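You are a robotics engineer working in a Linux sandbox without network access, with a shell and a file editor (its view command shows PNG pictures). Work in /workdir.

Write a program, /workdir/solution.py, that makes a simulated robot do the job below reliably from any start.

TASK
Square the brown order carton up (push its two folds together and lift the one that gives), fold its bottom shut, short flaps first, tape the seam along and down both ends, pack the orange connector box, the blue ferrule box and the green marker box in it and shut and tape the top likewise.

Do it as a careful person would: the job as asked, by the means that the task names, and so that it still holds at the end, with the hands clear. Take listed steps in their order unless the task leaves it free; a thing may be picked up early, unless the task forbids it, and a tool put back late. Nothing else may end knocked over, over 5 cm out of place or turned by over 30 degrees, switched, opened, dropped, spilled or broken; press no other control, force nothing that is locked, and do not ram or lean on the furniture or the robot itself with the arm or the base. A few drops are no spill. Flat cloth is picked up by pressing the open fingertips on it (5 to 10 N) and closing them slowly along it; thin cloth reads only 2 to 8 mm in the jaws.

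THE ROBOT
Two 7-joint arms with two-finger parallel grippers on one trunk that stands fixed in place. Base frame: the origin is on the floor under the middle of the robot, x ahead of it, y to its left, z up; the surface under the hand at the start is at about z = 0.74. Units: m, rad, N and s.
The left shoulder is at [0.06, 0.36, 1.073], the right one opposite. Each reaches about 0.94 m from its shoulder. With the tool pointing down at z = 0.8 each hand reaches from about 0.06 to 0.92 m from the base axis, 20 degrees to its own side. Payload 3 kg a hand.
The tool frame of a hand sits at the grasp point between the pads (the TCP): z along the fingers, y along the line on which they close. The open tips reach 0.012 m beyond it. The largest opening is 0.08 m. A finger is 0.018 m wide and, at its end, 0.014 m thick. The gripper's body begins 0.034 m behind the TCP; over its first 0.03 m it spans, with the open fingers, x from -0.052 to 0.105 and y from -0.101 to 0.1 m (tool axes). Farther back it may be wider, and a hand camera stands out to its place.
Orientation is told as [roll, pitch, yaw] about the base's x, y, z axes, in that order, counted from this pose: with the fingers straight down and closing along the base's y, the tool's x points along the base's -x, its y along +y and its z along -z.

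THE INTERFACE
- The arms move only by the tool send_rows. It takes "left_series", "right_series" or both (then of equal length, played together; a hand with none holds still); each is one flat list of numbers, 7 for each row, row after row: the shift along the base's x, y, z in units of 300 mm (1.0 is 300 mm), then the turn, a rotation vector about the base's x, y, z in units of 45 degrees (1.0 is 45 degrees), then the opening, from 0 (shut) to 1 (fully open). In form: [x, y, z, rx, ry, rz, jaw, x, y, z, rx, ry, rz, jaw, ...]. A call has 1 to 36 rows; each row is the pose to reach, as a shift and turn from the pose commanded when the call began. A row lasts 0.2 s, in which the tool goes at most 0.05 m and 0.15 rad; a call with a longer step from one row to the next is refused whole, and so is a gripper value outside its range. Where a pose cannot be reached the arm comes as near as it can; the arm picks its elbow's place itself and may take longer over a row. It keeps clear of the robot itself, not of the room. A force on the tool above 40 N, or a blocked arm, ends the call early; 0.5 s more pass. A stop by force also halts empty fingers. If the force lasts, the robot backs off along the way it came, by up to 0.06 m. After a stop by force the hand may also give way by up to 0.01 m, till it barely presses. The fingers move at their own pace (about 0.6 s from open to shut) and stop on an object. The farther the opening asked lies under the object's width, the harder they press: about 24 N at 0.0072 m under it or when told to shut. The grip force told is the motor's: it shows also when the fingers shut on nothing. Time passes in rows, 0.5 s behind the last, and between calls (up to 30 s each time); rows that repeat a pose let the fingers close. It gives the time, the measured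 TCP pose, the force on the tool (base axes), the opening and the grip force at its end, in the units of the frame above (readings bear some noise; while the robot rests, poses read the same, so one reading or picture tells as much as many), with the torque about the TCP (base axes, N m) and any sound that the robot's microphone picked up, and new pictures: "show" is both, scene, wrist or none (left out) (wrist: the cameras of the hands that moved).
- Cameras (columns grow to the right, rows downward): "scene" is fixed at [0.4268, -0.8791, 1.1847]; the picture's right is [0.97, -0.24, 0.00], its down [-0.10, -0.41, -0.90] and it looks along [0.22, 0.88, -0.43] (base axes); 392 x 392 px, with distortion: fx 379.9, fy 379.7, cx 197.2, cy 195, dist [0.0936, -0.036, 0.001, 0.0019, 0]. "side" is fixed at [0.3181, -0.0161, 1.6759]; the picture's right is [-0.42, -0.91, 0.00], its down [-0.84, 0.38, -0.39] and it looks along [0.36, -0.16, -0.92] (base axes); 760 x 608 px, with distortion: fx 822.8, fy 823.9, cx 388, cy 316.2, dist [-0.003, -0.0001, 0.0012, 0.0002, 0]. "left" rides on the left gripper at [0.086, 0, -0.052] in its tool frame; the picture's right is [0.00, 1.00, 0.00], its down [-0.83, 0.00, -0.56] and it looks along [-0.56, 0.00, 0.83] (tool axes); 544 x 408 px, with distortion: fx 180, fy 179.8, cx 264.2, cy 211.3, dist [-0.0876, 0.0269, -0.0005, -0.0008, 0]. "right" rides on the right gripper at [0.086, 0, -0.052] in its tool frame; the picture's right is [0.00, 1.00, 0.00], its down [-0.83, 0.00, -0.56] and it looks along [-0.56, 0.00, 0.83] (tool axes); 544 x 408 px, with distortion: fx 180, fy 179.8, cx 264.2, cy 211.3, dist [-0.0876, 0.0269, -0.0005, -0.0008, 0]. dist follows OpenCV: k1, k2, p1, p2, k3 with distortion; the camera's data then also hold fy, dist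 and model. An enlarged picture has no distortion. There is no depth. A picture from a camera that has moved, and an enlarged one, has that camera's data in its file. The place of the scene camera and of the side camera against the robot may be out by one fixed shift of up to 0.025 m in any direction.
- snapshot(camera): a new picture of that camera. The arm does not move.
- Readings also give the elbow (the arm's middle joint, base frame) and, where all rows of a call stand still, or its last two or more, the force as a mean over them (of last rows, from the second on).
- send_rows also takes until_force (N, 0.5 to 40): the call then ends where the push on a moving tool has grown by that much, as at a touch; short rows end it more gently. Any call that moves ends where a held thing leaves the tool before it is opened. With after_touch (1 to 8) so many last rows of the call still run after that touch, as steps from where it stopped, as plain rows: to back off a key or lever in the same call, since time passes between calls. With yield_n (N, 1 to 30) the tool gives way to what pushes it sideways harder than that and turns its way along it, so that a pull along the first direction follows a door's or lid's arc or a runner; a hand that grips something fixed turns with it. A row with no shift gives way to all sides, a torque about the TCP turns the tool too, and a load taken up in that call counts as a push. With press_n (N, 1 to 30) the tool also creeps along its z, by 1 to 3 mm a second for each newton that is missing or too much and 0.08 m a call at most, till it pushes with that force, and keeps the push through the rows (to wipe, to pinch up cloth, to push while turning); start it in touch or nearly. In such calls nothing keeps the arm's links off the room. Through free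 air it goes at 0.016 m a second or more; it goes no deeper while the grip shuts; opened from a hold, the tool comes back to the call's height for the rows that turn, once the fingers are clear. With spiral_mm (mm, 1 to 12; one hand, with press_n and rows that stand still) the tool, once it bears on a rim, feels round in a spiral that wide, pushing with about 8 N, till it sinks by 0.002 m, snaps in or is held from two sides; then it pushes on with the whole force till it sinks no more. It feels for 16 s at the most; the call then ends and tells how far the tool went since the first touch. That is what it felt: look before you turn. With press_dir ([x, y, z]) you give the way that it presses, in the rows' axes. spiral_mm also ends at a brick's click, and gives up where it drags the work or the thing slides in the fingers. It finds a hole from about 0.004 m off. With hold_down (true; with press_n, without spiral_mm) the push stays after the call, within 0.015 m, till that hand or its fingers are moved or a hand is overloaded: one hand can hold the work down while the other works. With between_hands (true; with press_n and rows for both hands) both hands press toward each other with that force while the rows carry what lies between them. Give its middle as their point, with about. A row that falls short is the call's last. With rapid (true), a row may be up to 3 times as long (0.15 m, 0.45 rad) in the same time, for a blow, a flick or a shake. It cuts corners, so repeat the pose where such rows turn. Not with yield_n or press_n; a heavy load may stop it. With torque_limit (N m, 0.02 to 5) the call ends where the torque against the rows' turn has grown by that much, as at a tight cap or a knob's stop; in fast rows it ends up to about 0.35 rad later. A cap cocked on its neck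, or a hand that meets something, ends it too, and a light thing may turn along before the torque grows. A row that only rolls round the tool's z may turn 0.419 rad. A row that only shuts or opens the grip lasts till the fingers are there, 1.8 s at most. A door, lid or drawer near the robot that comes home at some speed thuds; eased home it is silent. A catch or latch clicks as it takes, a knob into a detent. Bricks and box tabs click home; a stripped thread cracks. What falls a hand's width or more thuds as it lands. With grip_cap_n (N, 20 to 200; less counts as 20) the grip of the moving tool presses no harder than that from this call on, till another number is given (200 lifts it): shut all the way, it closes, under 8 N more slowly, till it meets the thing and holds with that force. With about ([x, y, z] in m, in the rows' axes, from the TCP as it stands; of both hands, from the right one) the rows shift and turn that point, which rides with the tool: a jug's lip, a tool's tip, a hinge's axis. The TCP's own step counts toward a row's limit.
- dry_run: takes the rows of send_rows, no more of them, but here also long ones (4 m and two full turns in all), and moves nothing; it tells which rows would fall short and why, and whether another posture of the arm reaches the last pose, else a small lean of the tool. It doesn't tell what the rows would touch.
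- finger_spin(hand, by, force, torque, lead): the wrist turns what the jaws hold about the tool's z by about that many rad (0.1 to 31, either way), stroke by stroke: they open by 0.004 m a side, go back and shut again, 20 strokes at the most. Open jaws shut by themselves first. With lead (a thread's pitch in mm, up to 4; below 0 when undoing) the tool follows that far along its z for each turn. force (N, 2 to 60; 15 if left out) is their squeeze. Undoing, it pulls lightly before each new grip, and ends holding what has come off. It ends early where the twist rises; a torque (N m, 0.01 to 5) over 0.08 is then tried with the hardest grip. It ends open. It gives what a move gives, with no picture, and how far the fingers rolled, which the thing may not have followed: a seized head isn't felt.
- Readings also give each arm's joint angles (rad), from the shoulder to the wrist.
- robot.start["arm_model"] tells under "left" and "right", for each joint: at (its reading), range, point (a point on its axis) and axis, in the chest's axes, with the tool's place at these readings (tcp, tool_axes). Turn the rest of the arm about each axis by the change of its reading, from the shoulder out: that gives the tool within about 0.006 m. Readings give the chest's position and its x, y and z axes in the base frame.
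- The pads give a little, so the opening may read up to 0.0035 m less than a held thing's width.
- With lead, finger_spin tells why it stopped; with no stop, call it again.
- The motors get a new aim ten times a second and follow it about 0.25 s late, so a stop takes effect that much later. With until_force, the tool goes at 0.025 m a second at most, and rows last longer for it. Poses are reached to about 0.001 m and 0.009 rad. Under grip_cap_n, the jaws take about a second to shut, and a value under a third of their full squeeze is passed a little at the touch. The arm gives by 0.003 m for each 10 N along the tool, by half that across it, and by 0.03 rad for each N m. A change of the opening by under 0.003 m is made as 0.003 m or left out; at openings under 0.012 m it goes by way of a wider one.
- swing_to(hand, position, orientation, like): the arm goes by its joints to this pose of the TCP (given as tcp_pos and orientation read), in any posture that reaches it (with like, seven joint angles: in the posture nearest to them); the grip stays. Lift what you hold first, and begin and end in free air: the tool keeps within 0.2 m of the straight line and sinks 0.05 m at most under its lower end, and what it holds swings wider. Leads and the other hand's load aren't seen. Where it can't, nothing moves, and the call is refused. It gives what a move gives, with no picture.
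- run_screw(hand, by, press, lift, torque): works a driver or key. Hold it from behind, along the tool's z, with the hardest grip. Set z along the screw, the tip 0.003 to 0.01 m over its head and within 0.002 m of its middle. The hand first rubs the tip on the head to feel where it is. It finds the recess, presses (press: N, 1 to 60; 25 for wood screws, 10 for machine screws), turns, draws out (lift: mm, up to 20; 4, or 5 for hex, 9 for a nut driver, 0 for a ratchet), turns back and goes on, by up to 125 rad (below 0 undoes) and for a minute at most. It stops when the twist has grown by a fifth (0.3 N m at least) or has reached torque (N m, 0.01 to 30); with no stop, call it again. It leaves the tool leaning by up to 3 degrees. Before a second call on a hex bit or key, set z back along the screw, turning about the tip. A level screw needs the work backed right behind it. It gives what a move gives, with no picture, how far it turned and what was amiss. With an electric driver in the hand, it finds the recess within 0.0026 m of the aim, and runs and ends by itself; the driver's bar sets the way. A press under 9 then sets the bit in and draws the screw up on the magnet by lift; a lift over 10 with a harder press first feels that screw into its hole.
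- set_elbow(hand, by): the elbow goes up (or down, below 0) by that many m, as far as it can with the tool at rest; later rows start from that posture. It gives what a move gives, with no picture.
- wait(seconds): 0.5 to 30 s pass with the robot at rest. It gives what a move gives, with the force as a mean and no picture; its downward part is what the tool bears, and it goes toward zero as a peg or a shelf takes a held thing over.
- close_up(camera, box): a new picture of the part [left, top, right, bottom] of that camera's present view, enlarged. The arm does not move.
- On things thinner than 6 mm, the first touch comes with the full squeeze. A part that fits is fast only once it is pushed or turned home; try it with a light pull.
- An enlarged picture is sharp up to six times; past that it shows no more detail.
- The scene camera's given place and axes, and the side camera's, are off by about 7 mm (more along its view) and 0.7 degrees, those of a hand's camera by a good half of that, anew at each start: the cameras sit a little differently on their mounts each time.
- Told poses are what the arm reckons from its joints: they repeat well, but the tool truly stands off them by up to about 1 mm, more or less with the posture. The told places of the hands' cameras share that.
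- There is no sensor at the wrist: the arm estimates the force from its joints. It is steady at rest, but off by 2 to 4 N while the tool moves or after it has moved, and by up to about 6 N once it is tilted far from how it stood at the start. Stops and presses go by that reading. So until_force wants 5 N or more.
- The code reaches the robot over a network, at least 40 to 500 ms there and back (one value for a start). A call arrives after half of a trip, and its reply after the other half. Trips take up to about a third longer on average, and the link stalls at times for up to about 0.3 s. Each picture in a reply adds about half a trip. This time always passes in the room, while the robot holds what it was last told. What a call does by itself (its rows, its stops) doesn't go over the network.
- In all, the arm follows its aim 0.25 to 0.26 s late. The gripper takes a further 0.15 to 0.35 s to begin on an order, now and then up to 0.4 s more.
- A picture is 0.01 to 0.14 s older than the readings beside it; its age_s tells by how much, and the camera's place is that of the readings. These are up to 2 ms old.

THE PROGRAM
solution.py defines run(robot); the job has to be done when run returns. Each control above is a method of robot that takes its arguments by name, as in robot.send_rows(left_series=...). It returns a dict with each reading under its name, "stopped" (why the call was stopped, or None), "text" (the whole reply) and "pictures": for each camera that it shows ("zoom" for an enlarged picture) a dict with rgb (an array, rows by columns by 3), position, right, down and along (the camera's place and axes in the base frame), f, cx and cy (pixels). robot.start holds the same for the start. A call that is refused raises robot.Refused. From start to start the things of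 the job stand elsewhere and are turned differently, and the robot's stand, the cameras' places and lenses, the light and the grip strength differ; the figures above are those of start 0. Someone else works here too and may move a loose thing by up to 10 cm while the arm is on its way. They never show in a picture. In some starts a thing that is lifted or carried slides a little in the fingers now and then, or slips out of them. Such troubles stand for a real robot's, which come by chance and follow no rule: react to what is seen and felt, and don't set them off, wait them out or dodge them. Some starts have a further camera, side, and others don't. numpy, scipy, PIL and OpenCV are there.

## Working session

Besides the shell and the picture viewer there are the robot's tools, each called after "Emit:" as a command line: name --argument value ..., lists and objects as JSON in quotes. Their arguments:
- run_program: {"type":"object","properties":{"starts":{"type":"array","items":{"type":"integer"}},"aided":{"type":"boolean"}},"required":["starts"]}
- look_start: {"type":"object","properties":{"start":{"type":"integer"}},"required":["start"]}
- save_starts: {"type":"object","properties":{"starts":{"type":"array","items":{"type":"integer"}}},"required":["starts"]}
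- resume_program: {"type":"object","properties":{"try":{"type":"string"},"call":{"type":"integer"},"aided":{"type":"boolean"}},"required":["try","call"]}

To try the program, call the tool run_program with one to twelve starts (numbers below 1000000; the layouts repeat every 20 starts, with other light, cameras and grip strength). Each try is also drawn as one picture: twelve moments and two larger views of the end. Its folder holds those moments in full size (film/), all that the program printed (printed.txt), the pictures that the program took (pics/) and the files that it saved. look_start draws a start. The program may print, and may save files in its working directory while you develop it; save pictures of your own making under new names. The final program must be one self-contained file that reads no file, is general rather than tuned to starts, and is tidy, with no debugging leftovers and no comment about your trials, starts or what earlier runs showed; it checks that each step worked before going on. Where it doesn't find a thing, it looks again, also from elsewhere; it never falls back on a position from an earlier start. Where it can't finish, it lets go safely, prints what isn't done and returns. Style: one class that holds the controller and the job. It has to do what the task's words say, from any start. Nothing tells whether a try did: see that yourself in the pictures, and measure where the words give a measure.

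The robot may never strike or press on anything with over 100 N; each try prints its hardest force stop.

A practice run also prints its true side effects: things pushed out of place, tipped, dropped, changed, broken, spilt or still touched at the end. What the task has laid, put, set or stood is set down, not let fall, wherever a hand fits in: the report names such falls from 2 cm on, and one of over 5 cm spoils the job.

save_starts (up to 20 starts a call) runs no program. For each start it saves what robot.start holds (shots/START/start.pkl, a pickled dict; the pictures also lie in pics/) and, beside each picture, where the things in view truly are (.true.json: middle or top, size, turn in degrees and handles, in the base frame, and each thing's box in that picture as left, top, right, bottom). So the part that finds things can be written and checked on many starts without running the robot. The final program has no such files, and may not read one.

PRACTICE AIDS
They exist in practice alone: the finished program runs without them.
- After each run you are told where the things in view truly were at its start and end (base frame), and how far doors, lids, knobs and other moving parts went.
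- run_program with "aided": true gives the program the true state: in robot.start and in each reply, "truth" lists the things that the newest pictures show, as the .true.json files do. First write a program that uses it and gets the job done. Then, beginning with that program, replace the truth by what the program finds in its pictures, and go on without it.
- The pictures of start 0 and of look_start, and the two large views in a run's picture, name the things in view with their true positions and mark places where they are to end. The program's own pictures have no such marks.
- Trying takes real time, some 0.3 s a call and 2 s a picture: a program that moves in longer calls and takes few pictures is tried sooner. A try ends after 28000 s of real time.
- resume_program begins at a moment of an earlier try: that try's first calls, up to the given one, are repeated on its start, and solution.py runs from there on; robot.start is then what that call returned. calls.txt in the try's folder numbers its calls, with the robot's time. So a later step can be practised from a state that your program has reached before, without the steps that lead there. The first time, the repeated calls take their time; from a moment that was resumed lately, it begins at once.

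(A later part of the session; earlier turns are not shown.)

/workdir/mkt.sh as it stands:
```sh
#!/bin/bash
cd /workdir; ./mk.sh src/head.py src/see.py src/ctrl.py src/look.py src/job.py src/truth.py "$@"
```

```bash
cd /workdir && sed -n 291,560p src/job.py; cat src/truth.py mk.sh
```

```text
        grip, held = self.pick_box(name, 17)
        goal = floor + ahead * place + left * 0.005 + Z * (height + self.sizes[name][2] - BOXES[name][2])
        hold = turn(left, -lean) @ leaning(left, held, 1)
        return self.carry_box(name, [
            to(grip + Z * 0.05), to(grip * (1, 1, 0) + Z * (TABLE + 0.21)), to(goal + Z * 0.16, hold), to(goal + Z * 0.03),
            to(goal + Z * 0.01, pace=SLOW), to(goal, pace=CREEP), *[to(jaw=self.sizes[name][1] / OPENING + 0.11)] * 5,
            to(goal - hold[:, 2] * 0.02, pace=EASY), to(goal + Z * 0.2)])

    def pack(self):
        self.spread_top()
        self.move(right=[to(REST['right'], upright())])
        for name, *setting in PACKING:
            self.repeat(partial(self.pack_box, name, *setting), 'could not pack the ' + name)
        missing = set(BOXES) - self.boxes_inside(self.find_carton(-44, -44))
        if missing:
            raise RuntimeError('not in the carton: ' + ', '.join(missing))

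    # ---------------------------------------------------------------- the tape gun

    def gun_grip(self):
        """Where the fingers take the gun as it lies, and the same point in the gun's frame."""
        (centre, heading), grip = self.gun, np.array(GUN_LIES[self.gun_lie][-1])
        return centre + turn(Z, heading) @ grip + Z * GUN_HALF_WIDTH, grip

    def over_gun(self, hand):
        """Looks at the gun from above its handle; tells whether it still lies as it did."""
        place, heading = self.gun_grip()[0], self.gun[1]
        self.move(**{hand: [to(place + Z * 0.17, upright(heading), 1)]})
        self.find_gun(hand)
        return np.linalg.norm(self.gun_grip()[0] - place) < 0.03 and abs(wrap(self.gun[1] - heading)) < 30

    def take_gun(self, hand):
        """Takes the gun by its handle or, if it stands on edge, by its top; tells whether the hand has it."""
        if not self.over_gun(hand):
            return False
        (place, grip), jaw = self.gun_grip(), 1 if 'edge' in self.gun_lie else 0.6
        self.move(**{hand: [to(place + Z * 0.055, upright(self.gun[1]), jaw)]})
        if self.reach(hand, place) and self.grip_gun(hand, grip):
            self.gun_home = self.gun_home or self.gun
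            return True
        self.move(**{hand: [*[to(jaw=jaw)] * 3, to(place + Z * 0.1)]})
        return False

    def grip_gun(self, hand, grip):
        self.move(**{hand: [to(jaw=0)]})
        self.gun_in_hand = grip, GUN_HOLD
        return -0.004 < self.width(hand) - HANDLE_WIDTH < (0.04 if 'edge' in self.gun_lie else 0.004)

    def gun_at(self, roller, rotation, pace=FAST):
        """A waypoint that brings the gun's roller to a point, with the gun's axes as given."""
        grip, hold = self.gun_in_hand
        return to(roller + rotation @ (grip - ROLLER), rotation @ hold, pace=pace)

    def on_seam(self, place, height, pitch, pace=FAST, aside=0.0):
        """The roller by the seam: `place` counts toward the robot, and at pitch 90 the nose is down."""
        top, ahead, left = self.axes(self.height)
        nose = turn(left, -pitch) @ -ahead
        return self.gun_at(top - ahead * place - left * aside + Z * height, frame(-left, nose), pace)

    def lay_gun_down(self, hand, centre, heading, *way, tilt=0):
        """Sets the gun on the table; one that stood on edge is tilted so far that it settles on a face."""
        rotation, jaw = turn(Z, heading) @ turn(X, tilt), min(self.width(hand) / OPENING + 0.33, 1)
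        roller = centre + rotation @ (ROLLER + Z * GUN_HALF_WIDTH) + Z * GUN_HALF_WIDTH * np.sin(np.radians(tilt))
        self.move(**{hand: [*way, self.gun_at(roller + Z * 0.03, rotation, BRISK)]})
        self.reach(hand, self.gun_at(roller + Z * 0.002, rotation)[0], 15)
        self.move(**{hand: [*[to(jaw=jaw)] * 3, self.gun_at(roller + rotation @ Z * 0.12, rotation)]})
        self.gun = centre, heading

    def put_gun_back(self):
        self.lay_gun_down('right', *self.gun_home, to(GUN_WAY, upright(self.gun_home[1])))

    def pass_gun(self):
        """The left hand, which holds the gun from its wrong face, hands it to the right one nose down."""
        grip = HAND_OVER + Z * 0.033
        self.move([to(GUN_WAY, upright(45)), to(HAND_OVER, frame(-Y, Z))])
        self.move(right=[to(grip - Y * 0.2, frame(Y, Z), 0.8), to(grip - Y * 0.06), to(grip, pace=EASY)])
        if not self.grip_gun('right', GUN_GRIP - X * 0.052):
            raise RuntimeError('could not pass the tape gun on')
        self.move([*[to(jaw=0.8)] * 5, to(HAND_OVER + Y * 0.1, pace=BRISK), to(REST['left'], upright())])
        self.gun_lie = 'right face'

    def gun_is_home(self):
        """Tells whether the gun lies as it was found; if not, brings it nearer to that.

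        The left hand helps where the gun lies on its wrong face, too near for the right arm or turned away from it.
        """
        place, heading = self.gun_grip()[0], wrap(self.gun[1] - 30) + 30
        handy = self.gun_lie != 'wrong face' and heading > -55 and np.linalg.norm(place - SHOULDERS['right']) > 0.31
        hand = 'right' if handy or heading > 40 or place[1] < -0.4 else 'left'
        if hand == 'left':
            self.move([to(HAND_OVER)], [to(MAKE_WAY, upright())])
            self.untwist(*HANDS)
        elif not self.over_gun(hand):
            return False
        (centre, heading), home = self.gun, self.gun_home
        if self.gun_lie == 'right face' and np.linalg.norm(centre - home[0]) < 0.025 and abs(wrap(heading - home[1])) < 15:
            return True
        if self.take_gun(hand):
            with self.minding_gun():
                lifted = self.aim[hand][0] + Z * 0.03
                self.move(**{hand: [to(lifted, pace=BRISK), to(np.minimum(lifted, GUN_SPOT + (0.06, 0, 1)), pace=BRISK)]})
                if (hand, self.gun_lie) == ('left', 'wrong face'):
                    self.pass_gun()
                    self.put_gun_back()
                elif (hand, self.gun_lie) == ('right', 'right face'):
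                    self.lay_gun_down(hand, *home)
                else:
                    self.lay_gun_down(hand, GUN_SPOT, 0, tilt=50 if hand == 'right' and 'edge' in self.gun_lie else 0)
        if hand == 'left':
            self.move([to(self.aim[hand][0] * (1, 1, 0) + Z * REST[hand][2]), to(REST[hand], upright())])
            self.untwist(*HANDS)
        return False

    @contextmanager
    def minding_gun(self):
        """If the gun slips out of a hand, takes both hands clear and looks where it fell."""
        try:
            yield
        except InterruptedError as slip:
            below = self.aim['left' if 'left hand' in str(slip) else 'right'][0] * (1, 1, 0) + Z * TABLE
            self.move(*([to(self.aim[hand][0] + (0, side * 0.06, 0.1), jaw=1), to(REST[hand], upright())]
                        for hand, side in zip(HANDS, (1, -1))))
            self.untwist(*HANDS)
            self.gun = below, self.gun[1]
            self.find_gun('right')

    # ---------------------------------------------------------------- taping

    def hold_flaps(self):
        """The left hand presses both long flaps down at the far end, a finger on each."""
        top, ahead, _ = self.axes(self.height)
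        self.swing('left', top + ahead * 0.098 + Z * 0.17, leaning(-ahead, 45), ELBOW_OUT)
        self.move([to(top + ahead * 0.098 + Z * height, None, jaw, pace) for height, jaw, pace in (
            (0.058, 1, FAST), (0.032, 0.85, SLOW), (0.017, 0.7, SLOW), (0.008, 0.6, CREEP))])

    def roller_on_seam(self):
        """Where the roller is, as place and height in the terms of on_seam."""
        top, ahead, _ = self.axes(self.height)
        (position, rotation, _), (grip, hold) = self.aim['right'], self.gun_in_hand
        roller = position + rotation @ hold.T @ (ROLLER - grip)
        return (top - roller) @ ahead, (roller - top)[2]

    def bring_gun(self, allowed):
        """Carries the gun gently to the carton's side; lays it back if it tips farther than allowed in the fingers."""
        self.repeat(partial(self.take_gun, 'right'), 'could not take the tape gun')
        lifted, at_first = self.aim['right'][0] + Z * 0.04, self.handle_in_fingers()
        for way in ([to(lifted, pace=SLOW), to(GUN_WAY, pace=0.02)], [self.on_seam(0.05, 0.045, 115, EASY, 0.15)]):
            self.move(right=way)
            rise, tip = self.handle_in_fingers() - at_first
            self.gun_in_hand = GUN_GRIP - turn(Y, -tip) @ Z * rise, turn(Y, -tip) @ GUN_HOLD
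            if tip > allowed:
                self.put_gun_back()
                self.move(right=[to(REST['right'], upright())])
                self.untwist('right')
                return False
        return True

    def tape_along(self):
        """Rolls tape on from beyond the seam's middle to its near end."""
        seam = self.on_seam
        self.move(right=[seam(0.02, 0.04, 112), seam(-0.025, 0.033, 112, BRISK), seam(-0.025, 0.026, 112, SLOW)])
        self.move(right=[to()] * 14 + [seam(0.005, 0.026, 97, SLOW), seam(EDGE - 0.009, 0.026, 97, SLOW)],
                  press_n=11, press_dir=[0, 0, -1])
        self.gun_in_hand[0][0] -= self.roller_on_seam()[1] - ROLLER_RADIUS

    def tape_down(self):
        """Leads the tape round the edge and down the near wall while the left hand backs the far one, and cuts it."""
        top, ahead, _ = self.axes(self.height)
        seam = self.on_seam

        def back(gap, height, pace):
            return tip_at(top + ahead * (EDGE + gap) + Z * height, leaning(-ahead, 45), pace=pace)

        def corner(angle, radius):
            sin, cos = np.sin(np.radians(angle)), np.cos(np.radians(angle))
            return seam(EDGE + radius * sin, radius * cos, 97 + 69 * angle / 90, CREEP)

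        self.move([to(), back(-0.02, 0.025, EASY), back(0.014, 0.012, EASY), back(0.012, -0.024, EASY),
                   back(0.001, -0.024, CREEP)],
                  [corner(0, 0.013), corner(30, 0.014), corner(60, 0.015), corner(90, 0.016)])
        self.adopt_pose(['right'])
        self.move(right=[seam(EDGE + 0.015, -0.006, 166, CREEP)])
        self.move(right=[to()] * 15 + [seam(EDGE + 0.015, -LEG, 166, 0.004), to()],
                  press_n=13, press_dir=[float(number) for number in ahead])
        wall = self.roller_on_seam()[0] + 0.003
        for last in (129, 121, 113):
            self.move(right=[*(seam(wall, -LEG, last + more) for more in (16, 8, 0)), to()])
            if 'snap' in self.heard:
                break
        self.move([back(0.015, -0.024, EASY), back(0.015, 0.1, FAST)],
                  [seam(0.15, -LEG, 130, EASY), seam(0.15, 0.01, 105), seam(0.08, 0.02, 120, aside=0.17)])
        self.adopt_pose(HANDS)

    def tape_near_half(self):
        """Lays one strip and puts the gun back; tells whether the strip shows on the seam and the wall."""
        self.repeat(self.shift, 'could not slide the carton into place', 6)
        self.move(right=[to(REST['right'])])
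        self.hold_flaps()
        with self.minding_gun():
            if any(map(self.bring_gun, (6, 8, 10, 20))):
                self.tape_along()
                self.tape_down()
                self.put_gun_back()
        self.repeat(self.gun_is_home, 'could not put the tape gun back', 10)
        self.move(right=[to(REST['right'], upright())])
        return self.near_half_taped(self.find_carton(90, 90, back=0.08)[1:])

    def tape(self):
        """One strip toward each end, with a half turn of the carton between them; they overlap in the middle."""
        for half_turn in (0, 180):
            self.heading += half_turn
            self.repeat(self.tape_near_half, 'the tape does not stick', 6)

    # ---------------------------------------------------------------- the whole job

    @staticmethod
    def repeat(step, complaint, tries=4):
        """Repeats a step till it tells that it has worked."""
        if not any(step() for _ in range(tries)):
            raise RuntimeError(complaint)

    def erect(self):
        self.survey()
        self.clear_work_place()
        self.repeat(self.square_up, 'the carton does not open')
        self.stand_up()
        self.repeat(self.turn_by_flap, 'could not turn the carton to the work place')

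    def let_go(self):
        """Sets down what the hands hold and takes them clear."""
        for hand in HANDS:
            with suppress(*self.failures):
                self.adopt_pose([hand])
                if self.width(hand) > 0.015 and self.reading[hand + '_grasp_force'] > 10:
                    if hand == 'right':
                        self.move(right=[to(self.aim[hand][0] + Z * 0.05, pace=EASY)])
                        self.put_gun_back()
                    else:
                        self.reach(hand, self.aim[hand][0] * (1, 1, 0) + Z * (TABLE + 0.02))
        with suppress(*self.failures):
            self.retreat()

    def run(self):
        steps = [('square the carton up', self.erect), ('fold the bottom', self.fold_bottom), ('tape the bottom', self.tape),
                 ('turn the carton over', self.turn_over), ('pack the boxes', self.pack),
                 ('fold the top', self.fold_top), ('tape the top', self.tape)]
        for index, (_, step) in enumerate(steps):
            try:
                step()
            except self.failures as trouble:
                self.let_go()
                print('Stopped: %s. Not done: %s.' % (trouble, ', '.join(name for name, _ in steps[index:])))
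                return
        print('The carton is packed and taped.')


def run(robot):
    CartonPacker(robot).run()


import os, sys, pickle, time
np.set_printoptions(precision=4, suppress=True, linewidth=170)
MOCK = '/mock/' in os.getcwd()
def print(*a):
    import builtins
    with open('log.txt', 'a') as f: builtins.print(*a, file=f)
def where():
    f = sys._getframe(2); out = []
    while f and len(out) < 2:
        n = f.f_code.co_name
        if n not in ('move', 'move_both', 'carry', 'send', 'run', '<listcomp>', '<genexpr>', 'repeat', 'reach', 'look'): out.append(n)
        f = f.f_back
    return '<'.join(out)
class Dev(CartonPacker):
    """Logging only."""
    def __init__(s, robot):
        s.truth = {}; s.k = 0; s.t0 = time.time(); os.makedirs('views', exist_ok=True)
        super().__init__(robot); s.note(robot.start)
    def note(s, r):
        for t in r.get('truth') or []: s.truth[t['name'].replace('brown order ', '')] = dict(t, n=s.robot.i)
        return r
    def send(s, series, **kw):
        aim = dict(s.aim); s.robot.label = where()
        try: super().send(series, **kw)
        finally:
            r = s.note(s.reading); o = '#%d t%.0f %s' % (s.robot.i, r['t'], where())
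            for h in series:
                e = (s.pose(h)[0] - aim[h][0]) * 1000
                o += ' |%s p%s' % (h[0], np.round(s.pose(h)[0], 3))
                if np.abs(e).max() > 1.2 and 'between_hands' not in kw: o += ' e%s' % np.round(e, 1)
                if np.abs(r[h + '_contact_force']).max() > 4.5: o += ' F%s' % np.round(r[h + '_contact_force'], 0)
                if r[h + '_grasp_force'] > 5: o += ' w%.1f g%.0f M%s' % (r[h + '_grip_width'] * 1000, r[h + '_grasp_force'], np.round(r[h + '_moment'], 1))
            print(o, *[l[:150] for l in r['text'].split('\n') if l.startswith('heard') or 'out of reach' in l], (r['stopped'] or '')[:110])
    def look(s, *hands, cut=.22):
        if MOCK: return [s.robot.snapshot(camera=h) for h in hands]
        pics = [s.note(s.robot.snapshot(camera=h))['pictures'][h] for h in hands]; s.k += 1; kind = where().replace('overlook<', '').split('<')[0]
        state = {k: getattr(s, k) for k in ('centre', 'heading', 'height', 'flaps', 'gun', 'boxes', 'sizes', 'mounts', 'gun_lie')}
        pickle.dump((kind, pics, dict(state, hands=hands), s.truth, s.reading), open('views/%03d_%s.pkl' % (s.k, kind), 'wb'))
        return [make_view(p, s.mounts[h], cut) for p, h in zip(pics, hands)]
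    def off(s, name, pose, period=360):
        t = s.truth.get(name)
        if not t: return '%s %.0f' % (np.round(pose[0][:2], 3), pose[1])
        return 'err %s %.1f z%.3f tilt%.0f age%d' % (np.round((pose[0][:2] - t['centre'][:2]) * 1000, 1), wrap(pose[1] - t['yaw'], period), t['centre'][2], t['tilt'], s.robot.i - t['n'])
    def true_flat(s):
        t = s.truth['carton back wall']; p = np.array([*t['centre'][:2], TABLE]); a = t['axis']; yaw = np.degrees(np.arctan2(a[0], -a[1]))
        return p - along(yaw) * .08, yaw
    def flat_off(s):
        if 'carton back wall' not in s.truth: return '%s %.0f' % (np.round(s.centre[:2], 3), s.heading)
        c, h = s.true_flat(); return 'err %s %.1f' % (np.round((s.centre - c)[:2] * 1000, 1), wrap(s.heading - h))
    def survey(s):
        t = time.process_time(); super().survey()
        print('    V%d survey cpu%.1f flat' % (s.k, time.process_time() - t), s.flat_off(), 'gun', s.off('blue tape gun', s.gun), *(s.off(n, s.boxes[n], 180) for n in BOXES), *(np.round(m * 1000) for m in s.mounts.values()))
    def find_box(s, name):
        super().find_box(name); print('    V%d' % s.k, name, s.off(name, s.boxes[name], 180), s.sizes[name] if s.sizes[name] != BOXES[name] else '')
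    def box_between_fingers(s, name):
        r = super().box_between_fingers(name); print('    V%d between' % s.k, r, s.off(name, s.boxes[name], 180)); return r
    def find_gun(s, hand):
        super().find_gun(hand); print('    V%d gun side' % s.k, s.gun_lie, np.round(s.gun[0][:2], 3), round(s.gun[1]), s.off('blue tape gun', s.gun))
    def handle_in_fingers(s):
        r = super().handle_in_fingers(); print('    V%d handle %.1f mm %.1f deg' % (s.k, r[0] * 1000, r[1])); return r
    def find_flat_carton(s):
        super().find_flat_carton(); print('    V%d flat' % s.k, np.round(s.centre[:2], 3), '%.1f' % s.heading, s.flat_off())
    def carton_off(s, g):
        o = '%s %.1f d%s %.1f' % (np.round(s.centre[:2], 3), s.heading, np.round((s.centre - g[0])[:2] * 1000), wrap(s.heading - g[1]))
        W = ['carton %s wall' % k for k in ('left', 'right')]
        if all(k in s.truth for k in W):
            l, r = (np.array(s.truth[k]['centre']) for k in W); h = np.degrees(np.arctan2(*(r - l)[1::-1]))
            o += ' err%s %.1f age%d' % (np.round((s.centre - (l + r) / 2)[:2] * 1000, 1), wrap(s.heading - h, 180), s.robot.i - min(s.truth[k]['n'] for k in W))
        return o
    def fit_carton(s, views, model, guess, spreads):
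        g = s.centre, s.heading; t = time.process_time(); r = super().fit_carton(views, model, guess, spreads)
        print('    V%d carton' % s.k, s.carton_off(g), None if r is None else np.round(r), 'cpu%.1f' % (time.process_time() - t)); return r
    def find_carton(s, *a, **kw):
        r = super().find_carton(*a, **kw)
        print('       flaps', np.round(s.flaps), ' '.join('%s=%.0f' % (''.join(w[0] if w != 'back' else 'k' for w in n.split()[1:]), t['now']) for n, t in sorted(s.truth.items()) if 'now' in t)); return r
    def near_half_taped(s, views):
        r = super().near_half_taped(views); print('    V%d taped' % s.k, r)
        if not MOCK: s.robot.snapshot(camera='scene')
        return r
    def boxes_inside(s, views):
        r = super().boxes_inside(views); print('    V%d inside' % s.k, r); return r
class Blind(Dev):
    """For the kinematic mock: believes its guesses."""
    def survey(s):
        global locate, locate_flat, adjust, fit, sample
        s.truth.setdefault('blue tape gun', dict(centre=[.55, -.52, .77], yaw=15, tilt=0, n=0))
        s.truth.setdefault('carton back wall', dict(centre=[.574, .005, .74], axis=[-.17, -.99, 0], n=0))
        c, h = s.true_flat(); poses = [(*c[:2], h), *((*s.truth[n]['centre'][:2], s.truth[n]['yaw']) for n in ('blue tape gun', *BOXES))]
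        W = int(os.environ.get('WORST', 0)); it = iter([(p, 0) for p in poses] * 2 * W + [(p, 1) for p in poses])
        locate = locate_flat = lambda *a: next(it); adjust = lambda scene, start, *a: (start, 1)
        super().survey()
        def locate(views, parts, around, reach):
            gun = parts[0][0] == 'blue'; s.miss = getattr(s, 'miss', 0) + 1
            if W and s.miss % 60 in range(1, 21 if gun else 9): return (0, 0, 0), 0
            if gun: return (*s.gun[0][:2], s.gun[1]), 0.8 + 0.1 * np.allclose(parts[0][1], gun_model(list(GUN_LIES)[getattr(s, 'flip', 0)])[0][1])
            return (*around[:2], s.boxes[parts[0][0]][1]), 1
        def locate_flat(views, around, reach): return (*s.centre[:2], s.heading), float(reach > .2 or not W)
        def fit(views, model, start, *a): return np.array(start, float), 1
    def find_carton(s, short, long, back=0.0):
        s.flaps = np.array((short, long) * 2)
        for rise in (0.17, 0.22)[:1 + int(os.environ.get('WORST', 0))]: v = s.overlook(s.centre - X * back, s.height + rise + 0.06 * (long < 90))
        return v
    def handle_in_fingers(s): s.look('right'); s.nh = getattr(s, 'nh', 0) + 1; return np.array([0, float(os.environ.get('TIP', 0)) * (s.nh % 4 == 2)])
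    def near_half_taped(s, views): return True
    def boxes_inside(s, views): return set(BOXES)
    def tape_down(s):
        super().tape_down()
        if os.environ.get('DROP'):
            x, y, h, f = eval(os.environ['DROP']); s.fell = np.array([x, y, TABLE]), h; s.flip = f; s.robot.rb.r['right_grip_width'] = 0; raise InterruptedError('right hand')
    def find_gun(s, hand):
        if getattr(s, 'fell', None): s.gun, s.fell = s.fell, None
        super().find_gun(hand)
    def pass_gun(s):
        super().pass_gun(); s.flip = 0
    def lay_gun_down(s, *a, tilt=0):
        super().lay_gun_down(*a, tilt=tilt)
        if tilt: s.flip = 1
def run(robot):
    (Blind if MOCK else Dev)(robot).run()
#!/bin/bash
# usage: [R="'012_start18',13"] mk.sh files...
cd /workdir; (cat "$@"; echo "RESUME=(${R})"; cat dev/replay.py) > solution.py; python3 -m py_compile solution.py
```

```bash
cd /workdir && ./mkt.sh && tail -40 solution.py && cat dev/replay.py | head -50
```

```text
RESUME=()

import os as _os, pickle as _pk, time as _tm
class _Rec:
    """Development only: records every reply; with RESUME it feeds the recorded ones back first."""
    def __init__(s,robot):
        s.rb=robot; s.Refused=robot.Refused; s.i=0; s.upto=0
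        _os.makedirs('rep',exist_ok=True)
        if RESUME:
            s.src='/workdir/runs/'+RESUME[0]+'/rep/'; s.upto=RESUME[1]
            s.start=s.old(0)
        else:
            s.start=robot.start; s.put(0,('start',robot.start))
    def old(s,i):
        f=_os.path.realpath(s.src+'%d.pkl'%i); _os.symlink(f,'rep/%d.pkl'%i)
        s.name,r=_pk.load(open(f,'rb'))
        if isinstance(r,dict) and 'left_tcp_pos' in r: s.rd=r
        return r
    def put(s,i,r): _pk.dump(r,open('rep/%d.pkl'%i,'wb'))
    def __getattr__(s,name):
        def call(**kw):
            s.i+=1
            if s.i<=s.upto:
                r=s.old(s.i)
                if s.name!=name: raise RuntimeError('replay out of step at %d: %s vs %s'%(s.i,s.name,name))
                if s.i==s.upto:
                    print('======== live from here',s.i)
                    if hasattr(type(s.rb),'load'): s.rb.load(s.rd); s.rb.n=s.i
            else:
                try: r=getattr(s.rb,name)(**kw)
                except s.Refused as e: r=('refused',str(e))
                s.put(s.i,(name,r))
            if isinstance(r,tuple): raise s.Refused(r[1])
            return r
        return call
_run=run
def run(robot):
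    try: _run(_Rec(robot))
    except Exception:
        import traceback; print('Traceback',traceback.format_exc()[-700:])

import os as _os, pickle as _pk, time as _tm
class _Rec:
    """Development only: records every reply; with RESUME it feeds the recorded ones back first."""
    def __init__(s,robot):
        s.rb=robot; s.Refused=robot.Refused; s.i=0; s.upto=0
        _os.makedirs('rep',exist_ok=True)
        if RESUME:
            s.src='/workdir/runs/'+RESUME[0]+'/rep/'; s.upto=RESUME[1]
            s.start=s.old(0)
        else:
            s.start=robot.start; s.put(0,('start',robot.start))
    def old(s,i):
        f=_os.path.realpath(s.src+'%d.pkl'%i); _os.symlink(f,'rep/%d.pkl'%i)
        s.name,r=_pk.load(open(f,'rb'))
        if isinstance(r,dict) and 'left_tcp_pos' in r: s.rd=r
        return r
    def put(s,i,r): _pk.dump(r,open('rep/%d.pkl'%i,'wb'))
    def __getattr__(s,name):
        def call(**kw):
            s.i+=1
            if s.i<=s.upto:
                r=s.old(s.i)
                if s.name!=name: raise RuntimeError('replay out of step at %d: %s vs %s'%(s.i,s.name,name))
                if s.i==s.upto:
                    print('======== live from here',s.i)
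                    if hasattr(type(s.rb),'load'): s.rb.load(s.rd); s.rb.n=s.i
            else:
                try: r=getattr(s.rb,name)(**kw)
                except s.Refused as e: r=('refused',str(e))
                s.put(s.i,(name,r))
            if isinstance(r,tuple): raise s.Refused(r[1])
            return r
        return call
_run=run
def run(robot):
    try: _run(_Rec(robot))
    except Exception:
        import traceback; print('Traceback',traceback.format_exc()[-700:])
```

```bash
cd /workdir && df -h . | tail -1; du -sh runs
```

```text
/dev/vda        252G  9.3G   72G  12% /
7.4G	runs
```

Emit:
run_program --starts '[113,124,125,126,127,128,129,130,131,132,133,134]'

```text
start 113: the program ran to its end; ended at 678 s after 286 calls; force stops 0; side effects: none; picture: runs/067_start113/film.png
truly, at the start (base frame, m): brown order carton middle [0.485, -0.055, 0.742], turned -119.0 degrees; orange connector box middle [0.301, 0.18, 0.76], turned -148.0 degrees; brown order carton inside top [0.446, -0.034, 0.823], turned -119.0 degrees; blue ferrule box middle [0.347, 0.306, 0.758], turned -150.0 degrees; green marker box middle [0.533, 0.243, 0.756], turned -112.0 degrees; brown order carton left top flap middle [0.576, -0.072, 0.748], turned to 0.0 degrees (shut 90.0, open 0.0); brown order carton front top flap middle [0.565, -0.1, 0.742], turned to 0.0 degrees (shut 90.0, open 0.0); brown order carton left wall middle [0.5, -0.029, 0.748], turned to 2.0 degrees (shut 90.0, open 0.0); brown order carton back top flap middle [0.487, -0.24, 0.751], turned to 0.0 degrees (shut 90.0, open 0.0); carton leaflet middle [0.823, -0.071, 0.873], turned -95.0 degrees; brown order carton back wall middle [0.407, -0.195, 0.751],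 turned to 178.0 degrees (shut 90.0, open 0.0); brown order carton left bottom flap middle [0.423, 0.013, 0.748], turned to 0.0 degrees (shut 90.0, open 0.0); brown order carton front bottom flap middle [0.405, -0.011, 0.742], turned to 0.0 degrees (shut 90.0, open 0.0); brown order carton back bottom flap middle [0.327, -0.151, 0.751], turned to 0.0 degrees (shut 90.0, open 0.0); brown order carton right bottom flap middle [0.316, -0.179, 0.745], turned to -0.0 degrees (shut 90.0, open 0.0); blue tape gun middle [0.499, -0.414, 0.769], turned 7.0 degrees
truly, at the end (base frame, m): brown order carton middle [0.489, 0.202, 0.792], turned 11.0 degrees; orange connector box middle [0.506, 0.115, 0.765], turned -79.0 degrees; brown order carton inside top [0.505, 0.121, 0.748], turned 11.0 degrees; blue ferrule box middle [0.569, 0.13, 0.765], turned -79.0 degrees; brown order carton left top flap middle [0.438, 0.11, 0.839], turned to 89.8 degrees (shut 90.0, open 0.0); brown order carton front top flap middle [0.497, 0.162, 0.843], turned to 90.1 degrees (shut 90.0, open 0.0); brown order carton back top flap middle [0.519, 0.082, 0.843], turned to 90.1 degrees (shut 90.0, open 0.0); brown order carton left wall middle [0.398, 0.1, 0.792], turned to 87.6 degrees (shut 90.0, open 0.0); brown order carton back wall middle [0.527, 0.043, 0.792], turned to 92.4 degrees (shut 90.0, open 0.0); brown order carton right top flap middle [0.578, 0.135, 0.839], turned to 89.8 degrees (shut 90.0, open 0.0); brown order carton left bottom flap middle [0.438, 0.11, 0.745], turned to 89.7 degrees (shut 90.0, open 0.0); brown order carton front bottom flap middle [0.497, 0.162, 0.742], turned to 90.0 degrees (shut 90.0, open 0.0); brown order carton back bottom flap middle [0.519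, 0.082, 0.742], turned to 90.0 degrees (shut 90.0, open 0.0); brown order carton right wall middle [0.618, 0.144, 0.792], turned to 87.6 degrees (shut 90.0, open 0.0)
truly, parts that move: brown order carton left top flap turns from 90 (shut) to 0 (open) degrees: 0 at the start, -84.7 to 104.4 on the way, 89.8 at the end; brown order carton front top flap turns from 90 (shut) to 0 (open) degrees: 0 at the start, -44.5 to 90.3 on the way, 90.1 at the end; brown order carton left wall turns from 90 (shut) to 0 (open) degrees: 2 at the start, 2 to 89.8 on the way, 87.6 at the end; brown order carton back top flap turns from 90 (shut) to 0 (open) degrees: 0 at the start, -44.6 to 90.3 on the way, 90.1 at the end; brown order carton back wall turns from 90 (shut) to 0 (open) degrees: 178 at the start, 90.2 to 178 on the way, 92.4 at the end; brown order carton left bottom flap turns from 90 (shut) to 0 (open) degrees: 0 at the start, 0 to 164.5 on the way, 89.7 at the end; brown order carton front bottom flap turns from 90 (shut) to 0 (open) degrees: 0 at the start, -0.3 to 90.3 on the way, 90 at the end; brown order carton back bottom flap turns from 90 (shut) to 0 (open) degrees: 0 at the start, 0 to 90.3 on the way, 90 at the end

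start 124: the program ran to its end; ended at 757 s after 286 calls; force stops 0; side effects: none; picture: runs/067_start124/film.png
truly, at the start (base frame, m): brown order carton middle [0.61, -0.179, 0.742], turned -79.0 degrees; orange connector box middle [0.464, 0.026, 0.76], turned 154.0 degrees; brown order carton inside top [0.567, -0.188, 0.823], turned -79.0 degrees; blue ferrule box middle [0.75, 0.095, 0.758], turned 93.0 degrees; green marker box middle [0.61, 0.067, 0.756], turned -43.0 degrees; brown order carton back wall middle [0.641, -0.336, 0.751], turned to 178.0 degrees (shut 90.0, open 0.0); brown order carton back bottom flap middle [0.552, -0.353, 0.751], turned to 0.0 degrees (shut 90.0, open 0.0); brown order carton right wall middle [0.647, -0.366, 0.745], turned to 2.0 degrees (shut 90.0, open 0.0); brown order carton right bottom flap middle [0.561, -0.382, 0.745], turned to -0.0 degrees (shut 90.0, open 0.0); brown order carton back top flap middle [0.731, -0.318, 0.751], turned to 0.0 degrees (shut 90.0, open 0.0); brown order carton left wall middle [0.605, -0.149, 0.748], turned to 2.0 degrees (shut 90.0, open 0.0); brown order carton front bottom flap middle [0.521, -0.197, 0.742], turned to 0.0 degrees (shut 90.0, open 0.0); brown order carton left bottom flap middle [0.519, -0.166, 0.748], turned to 0.0 degrees (shut 90.0, open 0.0); brown order carton front top flap middle [0.7, -0.161, 0.742], turned to 0.0 degrees (shut 90.0, open 0.0); carton leaflet middle [0.899, -0.306, 0.873], turned -97.0 degrees; brown order carton left top flap middle [0.69, -0.132, 0.748], turned to 0.0 degrees (shut 90.0, open 0.0)
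truly, at the end (base frame, m): brown order carton middle [0.486, 0.203, 0.792], turned 12.0 degrees; orange connector box middle [0.505, 0.117, 0.763], turned -77.0 degrees; brown order carton inside top [0.503, 0.122, 0.748], turned 12.0 degrees; blue ferrule box middle [0.573, 0.134, 0.765], turned -78.0 degrees; green marker box middle [0.43, 0.102, 0.763], turned 102.0 degrees; brown order carton left top flap middle [0.436, 0.11, 0.839], turned to 89.8 degrees (shut 90.0, open 0.0); brown order carton front top flap middle [0.495, 0.163, 0.843], turned to 90.1 degrees (shut 90.0, open 0.0); brown order carton back top flap middle [0.518, 0.084, 0.843], turned to 90.1 degrees (shut 90.0, open 0.0); brown order carton left wall middle [0.397, 0.1, 0.792], turned to 87.6 degrees (shut 90.0, open 0.0); brown order carton back wall middle [0.526, 0.044, 0.792], turned to 92.4 degrees (shut 90.0, open 0.0); brown order carton left bottom flap middle [0.436, 0.11, 0.745], turned to 89.7 degrees (shut 90.0, open 0.0); brown order carton front bottom flap middle [0.495, 0.163, 0.742], turned to 90.0 degrees (shut 90.0, open 0.0); brown order carton back bottom flap middle [0.518, 0.084, 0.742], turned to 90.0 degrees (shut 90.0, open 0.0)
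truly, parts that move: brown order carton back wall turns from 90 (shut) to 0 (open) degrees: 178 at the start, 90.4 to 178 on the way, 92.4 at the end; brown order carton back bottom flap turns from 90 (shut) to 0 (open) degrees: 0 at the start, -0.3 to 90.4 on the way, 90 at the end; brown order carton right wall turns from 90 (shut) to 0 (open) degrees: 2 at the start, 2 to 89.6 on the way, 87.6 at the end; brown order carton right bottom flap turns from 90 (shut) to 0 (open) degrees: -0 at the start, -0 to 167.3 on the way, 89.8 at the end; brown order carton back top flap turns from 90 (shut) to 0 (open) degrees: 0 at the start, -43.9 to 90.3 on the way, 90.1 at the end; brown order carton left wall turns from 90 (shut) to 0 (open) degrees: 2 at the start, 2 to 89.6 on the way, 87.6 at the end; brown order carton front bottom flap turns from 90 (shut) to 0 (open) degrees: 0 at the start, -0.3 to 90.4 on the way, 90 at the end; brown order carton left bottom flap turns from 90 (shut) to 0 (open) degrees: 0 at the start, 0 to 165.8 on the way, 89.7 at the end

start 125: the program ran to its end; ended at 824 s after 286 calls; force stops 0; side effects: none; picture: runs/067_start125/film.png
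truly, at the start (base frame, m): brown order carton middle [0.556, -0.112, 0.742], turned -116.0 degrees; orange connector box middle [0.453, 0.243, 0.76], turned -92.0 degrees; brown order carton inside top [0.516, -0.093, 0.823], turned -116.0 degrees; blue ferrule box middle [0.388, 0.042, 0.758], turned 10.0 degrees; green marker box middle [0.578, 0.152, 0.756], turned 123.0 degrees; brown order carton back wall middle [0.487, -0.256, 0.751], turned to 178.0 degrees (shut 90.0, open 0.0); brown order carton back bottom flap middle [0.404, -0.217, 0.751], turned to 0.0 degrees (shut 90.0, open 0.0); brown order carton back top flap middle [0.569, -0.296, 0.751], turned to 0.0 degrees (shut 90.0, open 0.0); brown order carton right bottom flap middle [0.395, -0.246, 0.745], turned to -0.0 degrees (shut 90.0, open 0.0); brown order carton front bottom flap middle [0.474, -0.073, 0.742], turned to 0.0 degrees (shut 90.0, open 0.0); brown order carton left wall middle [0.569, -0.085, 0.748], turned to 2.0 degrees (shut 90.0, open 0.0); brown order carton front top flap middle [0.638, -0.152, 0.742], turned to 0.0 degrees (shut 90.0, open 0.0); blue tape gun middle [0.615, -0.449, 0.769], turned 12.0 degrees; brown order carton left bottom flap middle [0.49, -0.047, 0.748], turned to 0.0 degrees (shut 90.0, open 0.0); brown order carton left top flap middle [0.648, -0.123, 0.748], turned to 0.0 degrees (shut 90.0, open 0.0)
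truly, at the end (base frame, m): brown order carton middle [0.485, 0.2, 0.792], turned 12.0 degrees; orange connector box middle [0.503, 0.114, 0.765], turned 102.0 degrees; brown order carton inside top [0.501, 0.119, 0.748], turned 12.0 degrees; blue ferrule box middle [0.569, 0.129, 0.765], turned 101.0 degrees; green marker box middle [0.426, 0.098, 0.763], turned -79.0 degrees; brown order carton left top flap middle [0.434, 0.107, 0.839], turned to 89.8 degrees (shut 90.0, open 0.0); brown order carton front top flap middle [0.493, 0.16, 0.843], turned to 90.1 degrees (shut 90.0, open 0.0); brown order carton back top flap middle [0.516, 0.08, 0.843], turned to 90.1 degrees (shut 90.0, open 0.0); brown order carton left wall middle [0.395, 0.097, 0.792], turned to 87.6 degrees (shut 90.0, open 0.0); brown order carton back wall middle [0.524, 0.041, 0.792], turned to 92.4 degrees (shut 90.0, open 0.0); brown order carton left bottom flap middle [0.434, 0.107, 0.745], turned to 89.7 degrees (shut 90.0, open 0.0); brown order carton front bottom flap middle [0.493, 0.16, 0.742], turned to 90.0 degrees (shut 90.0, open 0.0); brown order carton back bottom flap middle [0.516, 0.08, 0.742], turned to 90.0 degrees (shut 90.0, open 0.0); brown order carton right wall middle [0.614, 0.143, 0.792], turned to 87.6 degrees (shut 90.0, open 0.0)
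truly, parts that move: brown order carton back wall turns from 90 (shut) to 0 (open) degrees: 178 at the start, 90.2 to 178 on the way, 92.4 at the end; brown order carton back bottom flap turns from 90 (shut) to 0 (open) degrees: 0 at the start, 0 to 90.4 on the way, 90 at the end; brown order carton back top flap turns from 90 (shut) to 0 (open) degrees: 0 at the start, -44.5 to 90.3 on the way, 90.1 at the end; brown order carton right bottom flap turns from 90 (shut) to 0 (open) degrees: -0 at the start, -0 to 165.4 on the way, 89.8 at the end; brown order carton front bottom flap turns from 90 (shut) to 0 (open) degrees: 0 at the start, 0 to 90.4 on the way, 90 at the end; brown order carton left wall turns from 90 (shut) to 0 (open) degrees: 2 at the start, 2 to 89.8 on the way, 87.6 at the end; brown order carton front top flap turns from 90 (shut) to 0 (open) degrees: 0 at the start, -44.6 to 90.3 on the way, 90.1 at the end; brown order carton left bottom flap turns from 90 (shut) to 0 (open) degrees: 0 at the start, 0 to 166.7 on the way, 89.7 at the end

start 126: the program ran to its end; ended at 730 s after 285 calls; force stops 0; side effects: none; picture: runs/067_start126/film.png
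truly, at the start (base frame, m): brown order carton middle [0.505, -0.016, 0.742], turned -87.0 degrees; orange connector box middle [0.522, 0.329, 0.76], turned -110.0 degrees; brown order carton inside top [0.461, -0.019, 0.823], turned -87.0 degrees; blue ferrule box middle [0.697, 0.145, 0.758], turned -54.0 degrees; green marker box middle [0.494, 0.196, 0.756], turned -126.0 degrees; brown order carton back top flap middle [0.604, -0.171, 0.751], turned to 0.0 degrees (shut 90.0, open 0.0); brown order carton back wall middle [0.513, -0.176, 0.751], turned to 178.0 degrees (shut 90.0, open 0.0); brown order carton front top flap middle [0.596, -0.012, 0.742], turned to 0.0 degrees (shut 90.0, open 0.0); brown order carton left top flap middle [0.591, 0.018, 0.748], turned to 0.0 degrees (shut 90.0, open 0.0); brown order carton left wall middle [0.504, 0.014, 0.748], turned to 2.0 degrees (shut 90.0, open 0.0); blue tape gun middle [0.585, -0.375, 0.769], turned 28.0 degrees; brown order carton back bottom flap middle [0.422, -0.181, 0.751], turned to 0.0 degrees (shut 90.0, open 0.0); carton leaflet middle [0.925, -0.109, 0.873], turned -93.0 degrees; brown order carton left bottom flap middle [0.416, 0.009, 0.748], turned to 0.0 degrees (shut 90.0, open 0.0); brown order carton front bottom flap middle [0.414, -0.021, 0.742], turned to 0.0 degrees (shut 90.0, open 0.0)
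truly, at the end (base frame, m): brown order carton middle [0.484, 0.208, 0.792], turned 12.0 degrees; orange connector box middle [0.502, 0.125, 0.763], turned 102.0 degrees; brown order carton inside top [0.5, 0.128, 0.748], turned 12.0 degrees; blue ferrule box middle [0.569, 0.139, 0.765], turned 102.0 degrees; green marker box middle [0.43, 0.11, 0.763], turned 99.0 degrees; brown order carton front top flap middle [0.492, 0.168, 0.843], turned to 90.1 degrees (shut 90.0, open 0.0); brown order carton left top flap middle [0.433, 0.116, 0.839], turned to 89.8 degrees (shut 90.0, open 0.0); brown order carton back top flap middle [0.515, 0.089, 0.843], turned to 90.1 degrees (shut 90.0, open 0.0); brown order carton left wall middle [0.394, 0.106, 0.792], turned to 87.8 degrees (shut 90.0, open 0.0); brown order carton back wall middle [0.523, 0.049, 0.792], turned to 92.2 degrees (shut 90.0, open 0.0); brown order carton right top flap middle [0.573, 0.142, 0.839], turned to 89.8 degrees (shut 90.0, open 0.0); brown order carton front bottom flap middle [0.492, 0.168, 0.742], turned to 90.0 degrees (shut 90.0, open 0.0); brown order carton left bottom flap middle [0.433, 0.116, 0.745], turned to 89.7 degrees (shut 90.0, open 0.0); brown order carton back bottom flap middle [0.515, 0.089, 0.742], turned to 90.0 degrees (shut 90.0, open 0.0); brown order carton right wall middle [0.613, 0.152, 0.792], turned to 87.8 degrees (shut 90.0, open 0.0)
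truly, parts that move: brown order carton back top flap turns from 90 (shut) to 0 (open) degrees: 0 at the start, -44.1 to 90.3 on the way, 90.1 at the end; brown order carton back wall turns from 90 (shut) to 0 (open) degrees: 178 at the start, 89.7 to 178 on the way, 92.2 at the end; brown order carton front top flap turns from 90 (shut) to 0 (open) degrees: 0 at the start, -44 to 90.3 on the way, 90.1 at the end; brown order carton left top flap turns from 90 (shut) to 0 (open) degrees: 0 at the start, -42.6 to 102.5 on the way, 89.8 at the end; brown order carton left wall turns from 90 (shut) to 0 (open) degrees: 2 at the start, 2 to 90.3 on the way, 87.8 at the end; brown order carton back bottom flap turns from 90 (shut) to 0 (open) degrees: 0 at the start, -0.3 to 90.3 on the way, 90 at the end; brown order carton left bottom flap turns from 90 (shut) to 0 (open) degrees: 0 at the start, 0 to 167.9 on the way, 89.7 at the end; brown order carton front bottom flap turns from 90 (shut) to 0 (open) degrees: 0 at the start, -0.1 to 90.3 on the way, 90 at the end

start 127: the program ran to its end; ended at 861 s after 310 calls; force stops 0; side effects: none; picture: runs/067_start127/film.png
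truly, at the start (base frame, m): brown order carton middle [0.477, -0.124, 0.742], turned -57.0 degrees; orange connector box middle [0.606, 0.073, 0.76], turned -15.0 degrees; brown order carton inside top [0.439, -0.148, 0.823], turned -57.0 degrees; blue ferrule box middle [0.514, 0.267, 0.758], turned 14.0 degrees; green marker box middle [0.65, 0.224, 0.756], turned 77.0 degrees; brown order carton back bottom flap middle [0.485, -0.308, 0.751], turned to 0.0 degrees (shut 90.0, open 0.0); brown order carton back wall middle [0.562, -0.259, 0.751], turned to 178.0 degrees (shut 90.0, open 0.0); brown order carton front bottom flap middle [0.4, -0.173, 0.742], turned to 0.0 degrees (shut 90.0, open 0.0); brown order carton right bottom flap middle [0.505, -0.331, 0.745], turned to -0.0 degrees (shut 90.0, open 0.0); brown order carton left bottom flap middle [0.387, -0.145, 0.748], turned to 0.0 degrees (shut 90.0, open 0.0); brown order carton left wall middle [0.46, -0.098, 0.748], turned to 2.0 degrees (shut 90.0, open 0.0); brown order carton back top flap middle [0.64, -0.209, 0.751], turned to 0.0 degrees (shut 90.0, open 0.0); brown order carton front top flap middle [0.554, -0.075, 0.742], turned to 0.0 degrees (shut 90.0, open 0.0); brown order carton left top flap middle [0.534, -0.051, 0.748], turned to 0.0 degrees (shut 90.0, open 0.0); blue tape gun middle [0.634, -0.523, 0.769], turned 1.0 degrees
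truly, at the end (base frame, m): brown order carton middle [0.483, 0.207, 0.792], turned 11.0 degrees; orange connector box middle [0.501, 0.122, 0.763], turned 102.0 degrees; brown order carton inside top [0.499, 0.127, 0.748], turned 11.0 degrees; blue ferrule box middle [0.57, 0.14, 0.765], turned 102.0 degrees; green marker box middle [0.43, 0.107, 0.763], turned -76.0 degrees; brown order carton front top flap middle [0.491, 0.167, 0.843], turned to 90.0 degrees (shut 90.0, open 0.0); brown order carton left top flap middle [0.432, 0.115, 0.839], turned to 89.8 degrees (shut 90.0, open 0.0); brown order carton back top flap middle [0.514, 0.088, 0.843], turned to 90.0 degrees (shut 90.0, open 0.0); brown order carton left wall middle [0.393, 0.105, 0.792], turned to 87.6 degrees (shut 90.0, open 0.0); brown order carton back wall middle [0.522, 0.048, 0.792], turned to 92.4 degrees (shut 90.0, open 0.0); brown order carton left bottom flap middle [0.432, 0.115, 0.745], turned to 89.7 degrees (shut 90.0, open 0.0); brown order carton front bottom flap middle [0.491, 0.167, 0.742], turned to 90.0 degrees (shut 90.0, open 0.0); brown order carton back bottom flap middle [0.514, 0.088, 0.742], turned to 90.0 degrees (shut 90.0, open 0.0)
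truly, parts that move: brown order carton back bottom flap turns from 90 (shut) to 0 (open) degrees: 0 at the start, -0.1 to 90.3 on the way, 90 at the end; brown order carton back wall turns from 90 (shut) to 0 (open) degrees: 178 at the start, 90.5 to 178 on the way, 92.4 at the end; brown order carton front bottom flap turns from 90 (shut) to 0 (open) degrees: 0 at the start, -0.2 to 90.3 on the way, 90 at the end; brown order carton right bottom flap turns from 90 (shut) to 0 (open) degrees: -0 at the start, -0 to 165.7 on the way, 89.8 at the end; brown order carton left bottom flap turns from 90 (shut) to 0 (open) degrees: 0 at the start, 0 to 164.4 on the way, 89.7 at the end; brown order carton left wall turns from 90 (shut) to 0 (open) degrees: 2 at the start, 2 to 89.5 on the way, 87.6 at the end; brown order carton back top flap turns from 90 (shut) to 0 (open) degrees: 0 at the start, -44 to 90.3 on the way, 90 at the end; brown order carton front top flap turns from 90 (shut) to 0 (open) degrees: 0 at the start, -44.3 to 90.3 on the way, 90 at the end

start 128: the program ran to its end; ended at 787 s after 330 calls; force stops 0; side effects: none; picture: runs/067_start128/film.png
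truly, at the start (base frame, m): brown order carton middle [0.527, -0.145, 0.742], turned -107.0 degrees; orange connector box middle [0.487, 0.18, 0.76], turned -32.0 degrees; brown order carton inside top [0.485, -0.131, 0.823], turned -107.0 degrees; blue ferrule box middle [0.554, 0.081, 0.758], turned -3.0 degrees; green marker box middle [0.687, 0.091, 0.756], turned -10.0 degrees; brown order carton back wall middle [0.479, -0.297, 0.751], turned to 178.0 degrees (shut 90.0, open 0.0); brown order carton back top flap middle [0.567, -0.325, 0.751], turned to 0.0 degrees (shut 90.0, open 0.0); brown order carton back bottom flap middle [0.392, -0.27, 0.751], turned to 0.0 degrees (shut 90.0, open 0.0); brown order carton front top flap middle [0.614, -0.172, 0.742], turned to 0.0 degrees (shut 90.0, open 0.0); brown order carton left wall middle [0.536, -0.116, 0.748], turned to 2.0 degrees (shut 90.0, open 0.0); brown order carton left top flap middle [0.62, -0.142, 0.748], turned to 0.0 degrees (shut 90.0, open 0.0); brown order carton right bottom flap middle [0.387, -0.3, 0.745], turned to -0.0 degrees (shut 90.0, open 0.0); brown order carton front bottom flap middle [0.44, -0.117, 0.742], turned to 0.0 degrees (shut 90.0, open 0.0); brown order carton left bottom flap middle [0.453, -0.09, 0.748], turned to 0.0 degrees (shut 90.0, open 0.0); blue tape gun middle [0.611, -0.54, 0.769], turned 22.0 degrees; carton leaflet middle [0.875, -0.157, 0.873], turned -87.0 degrees
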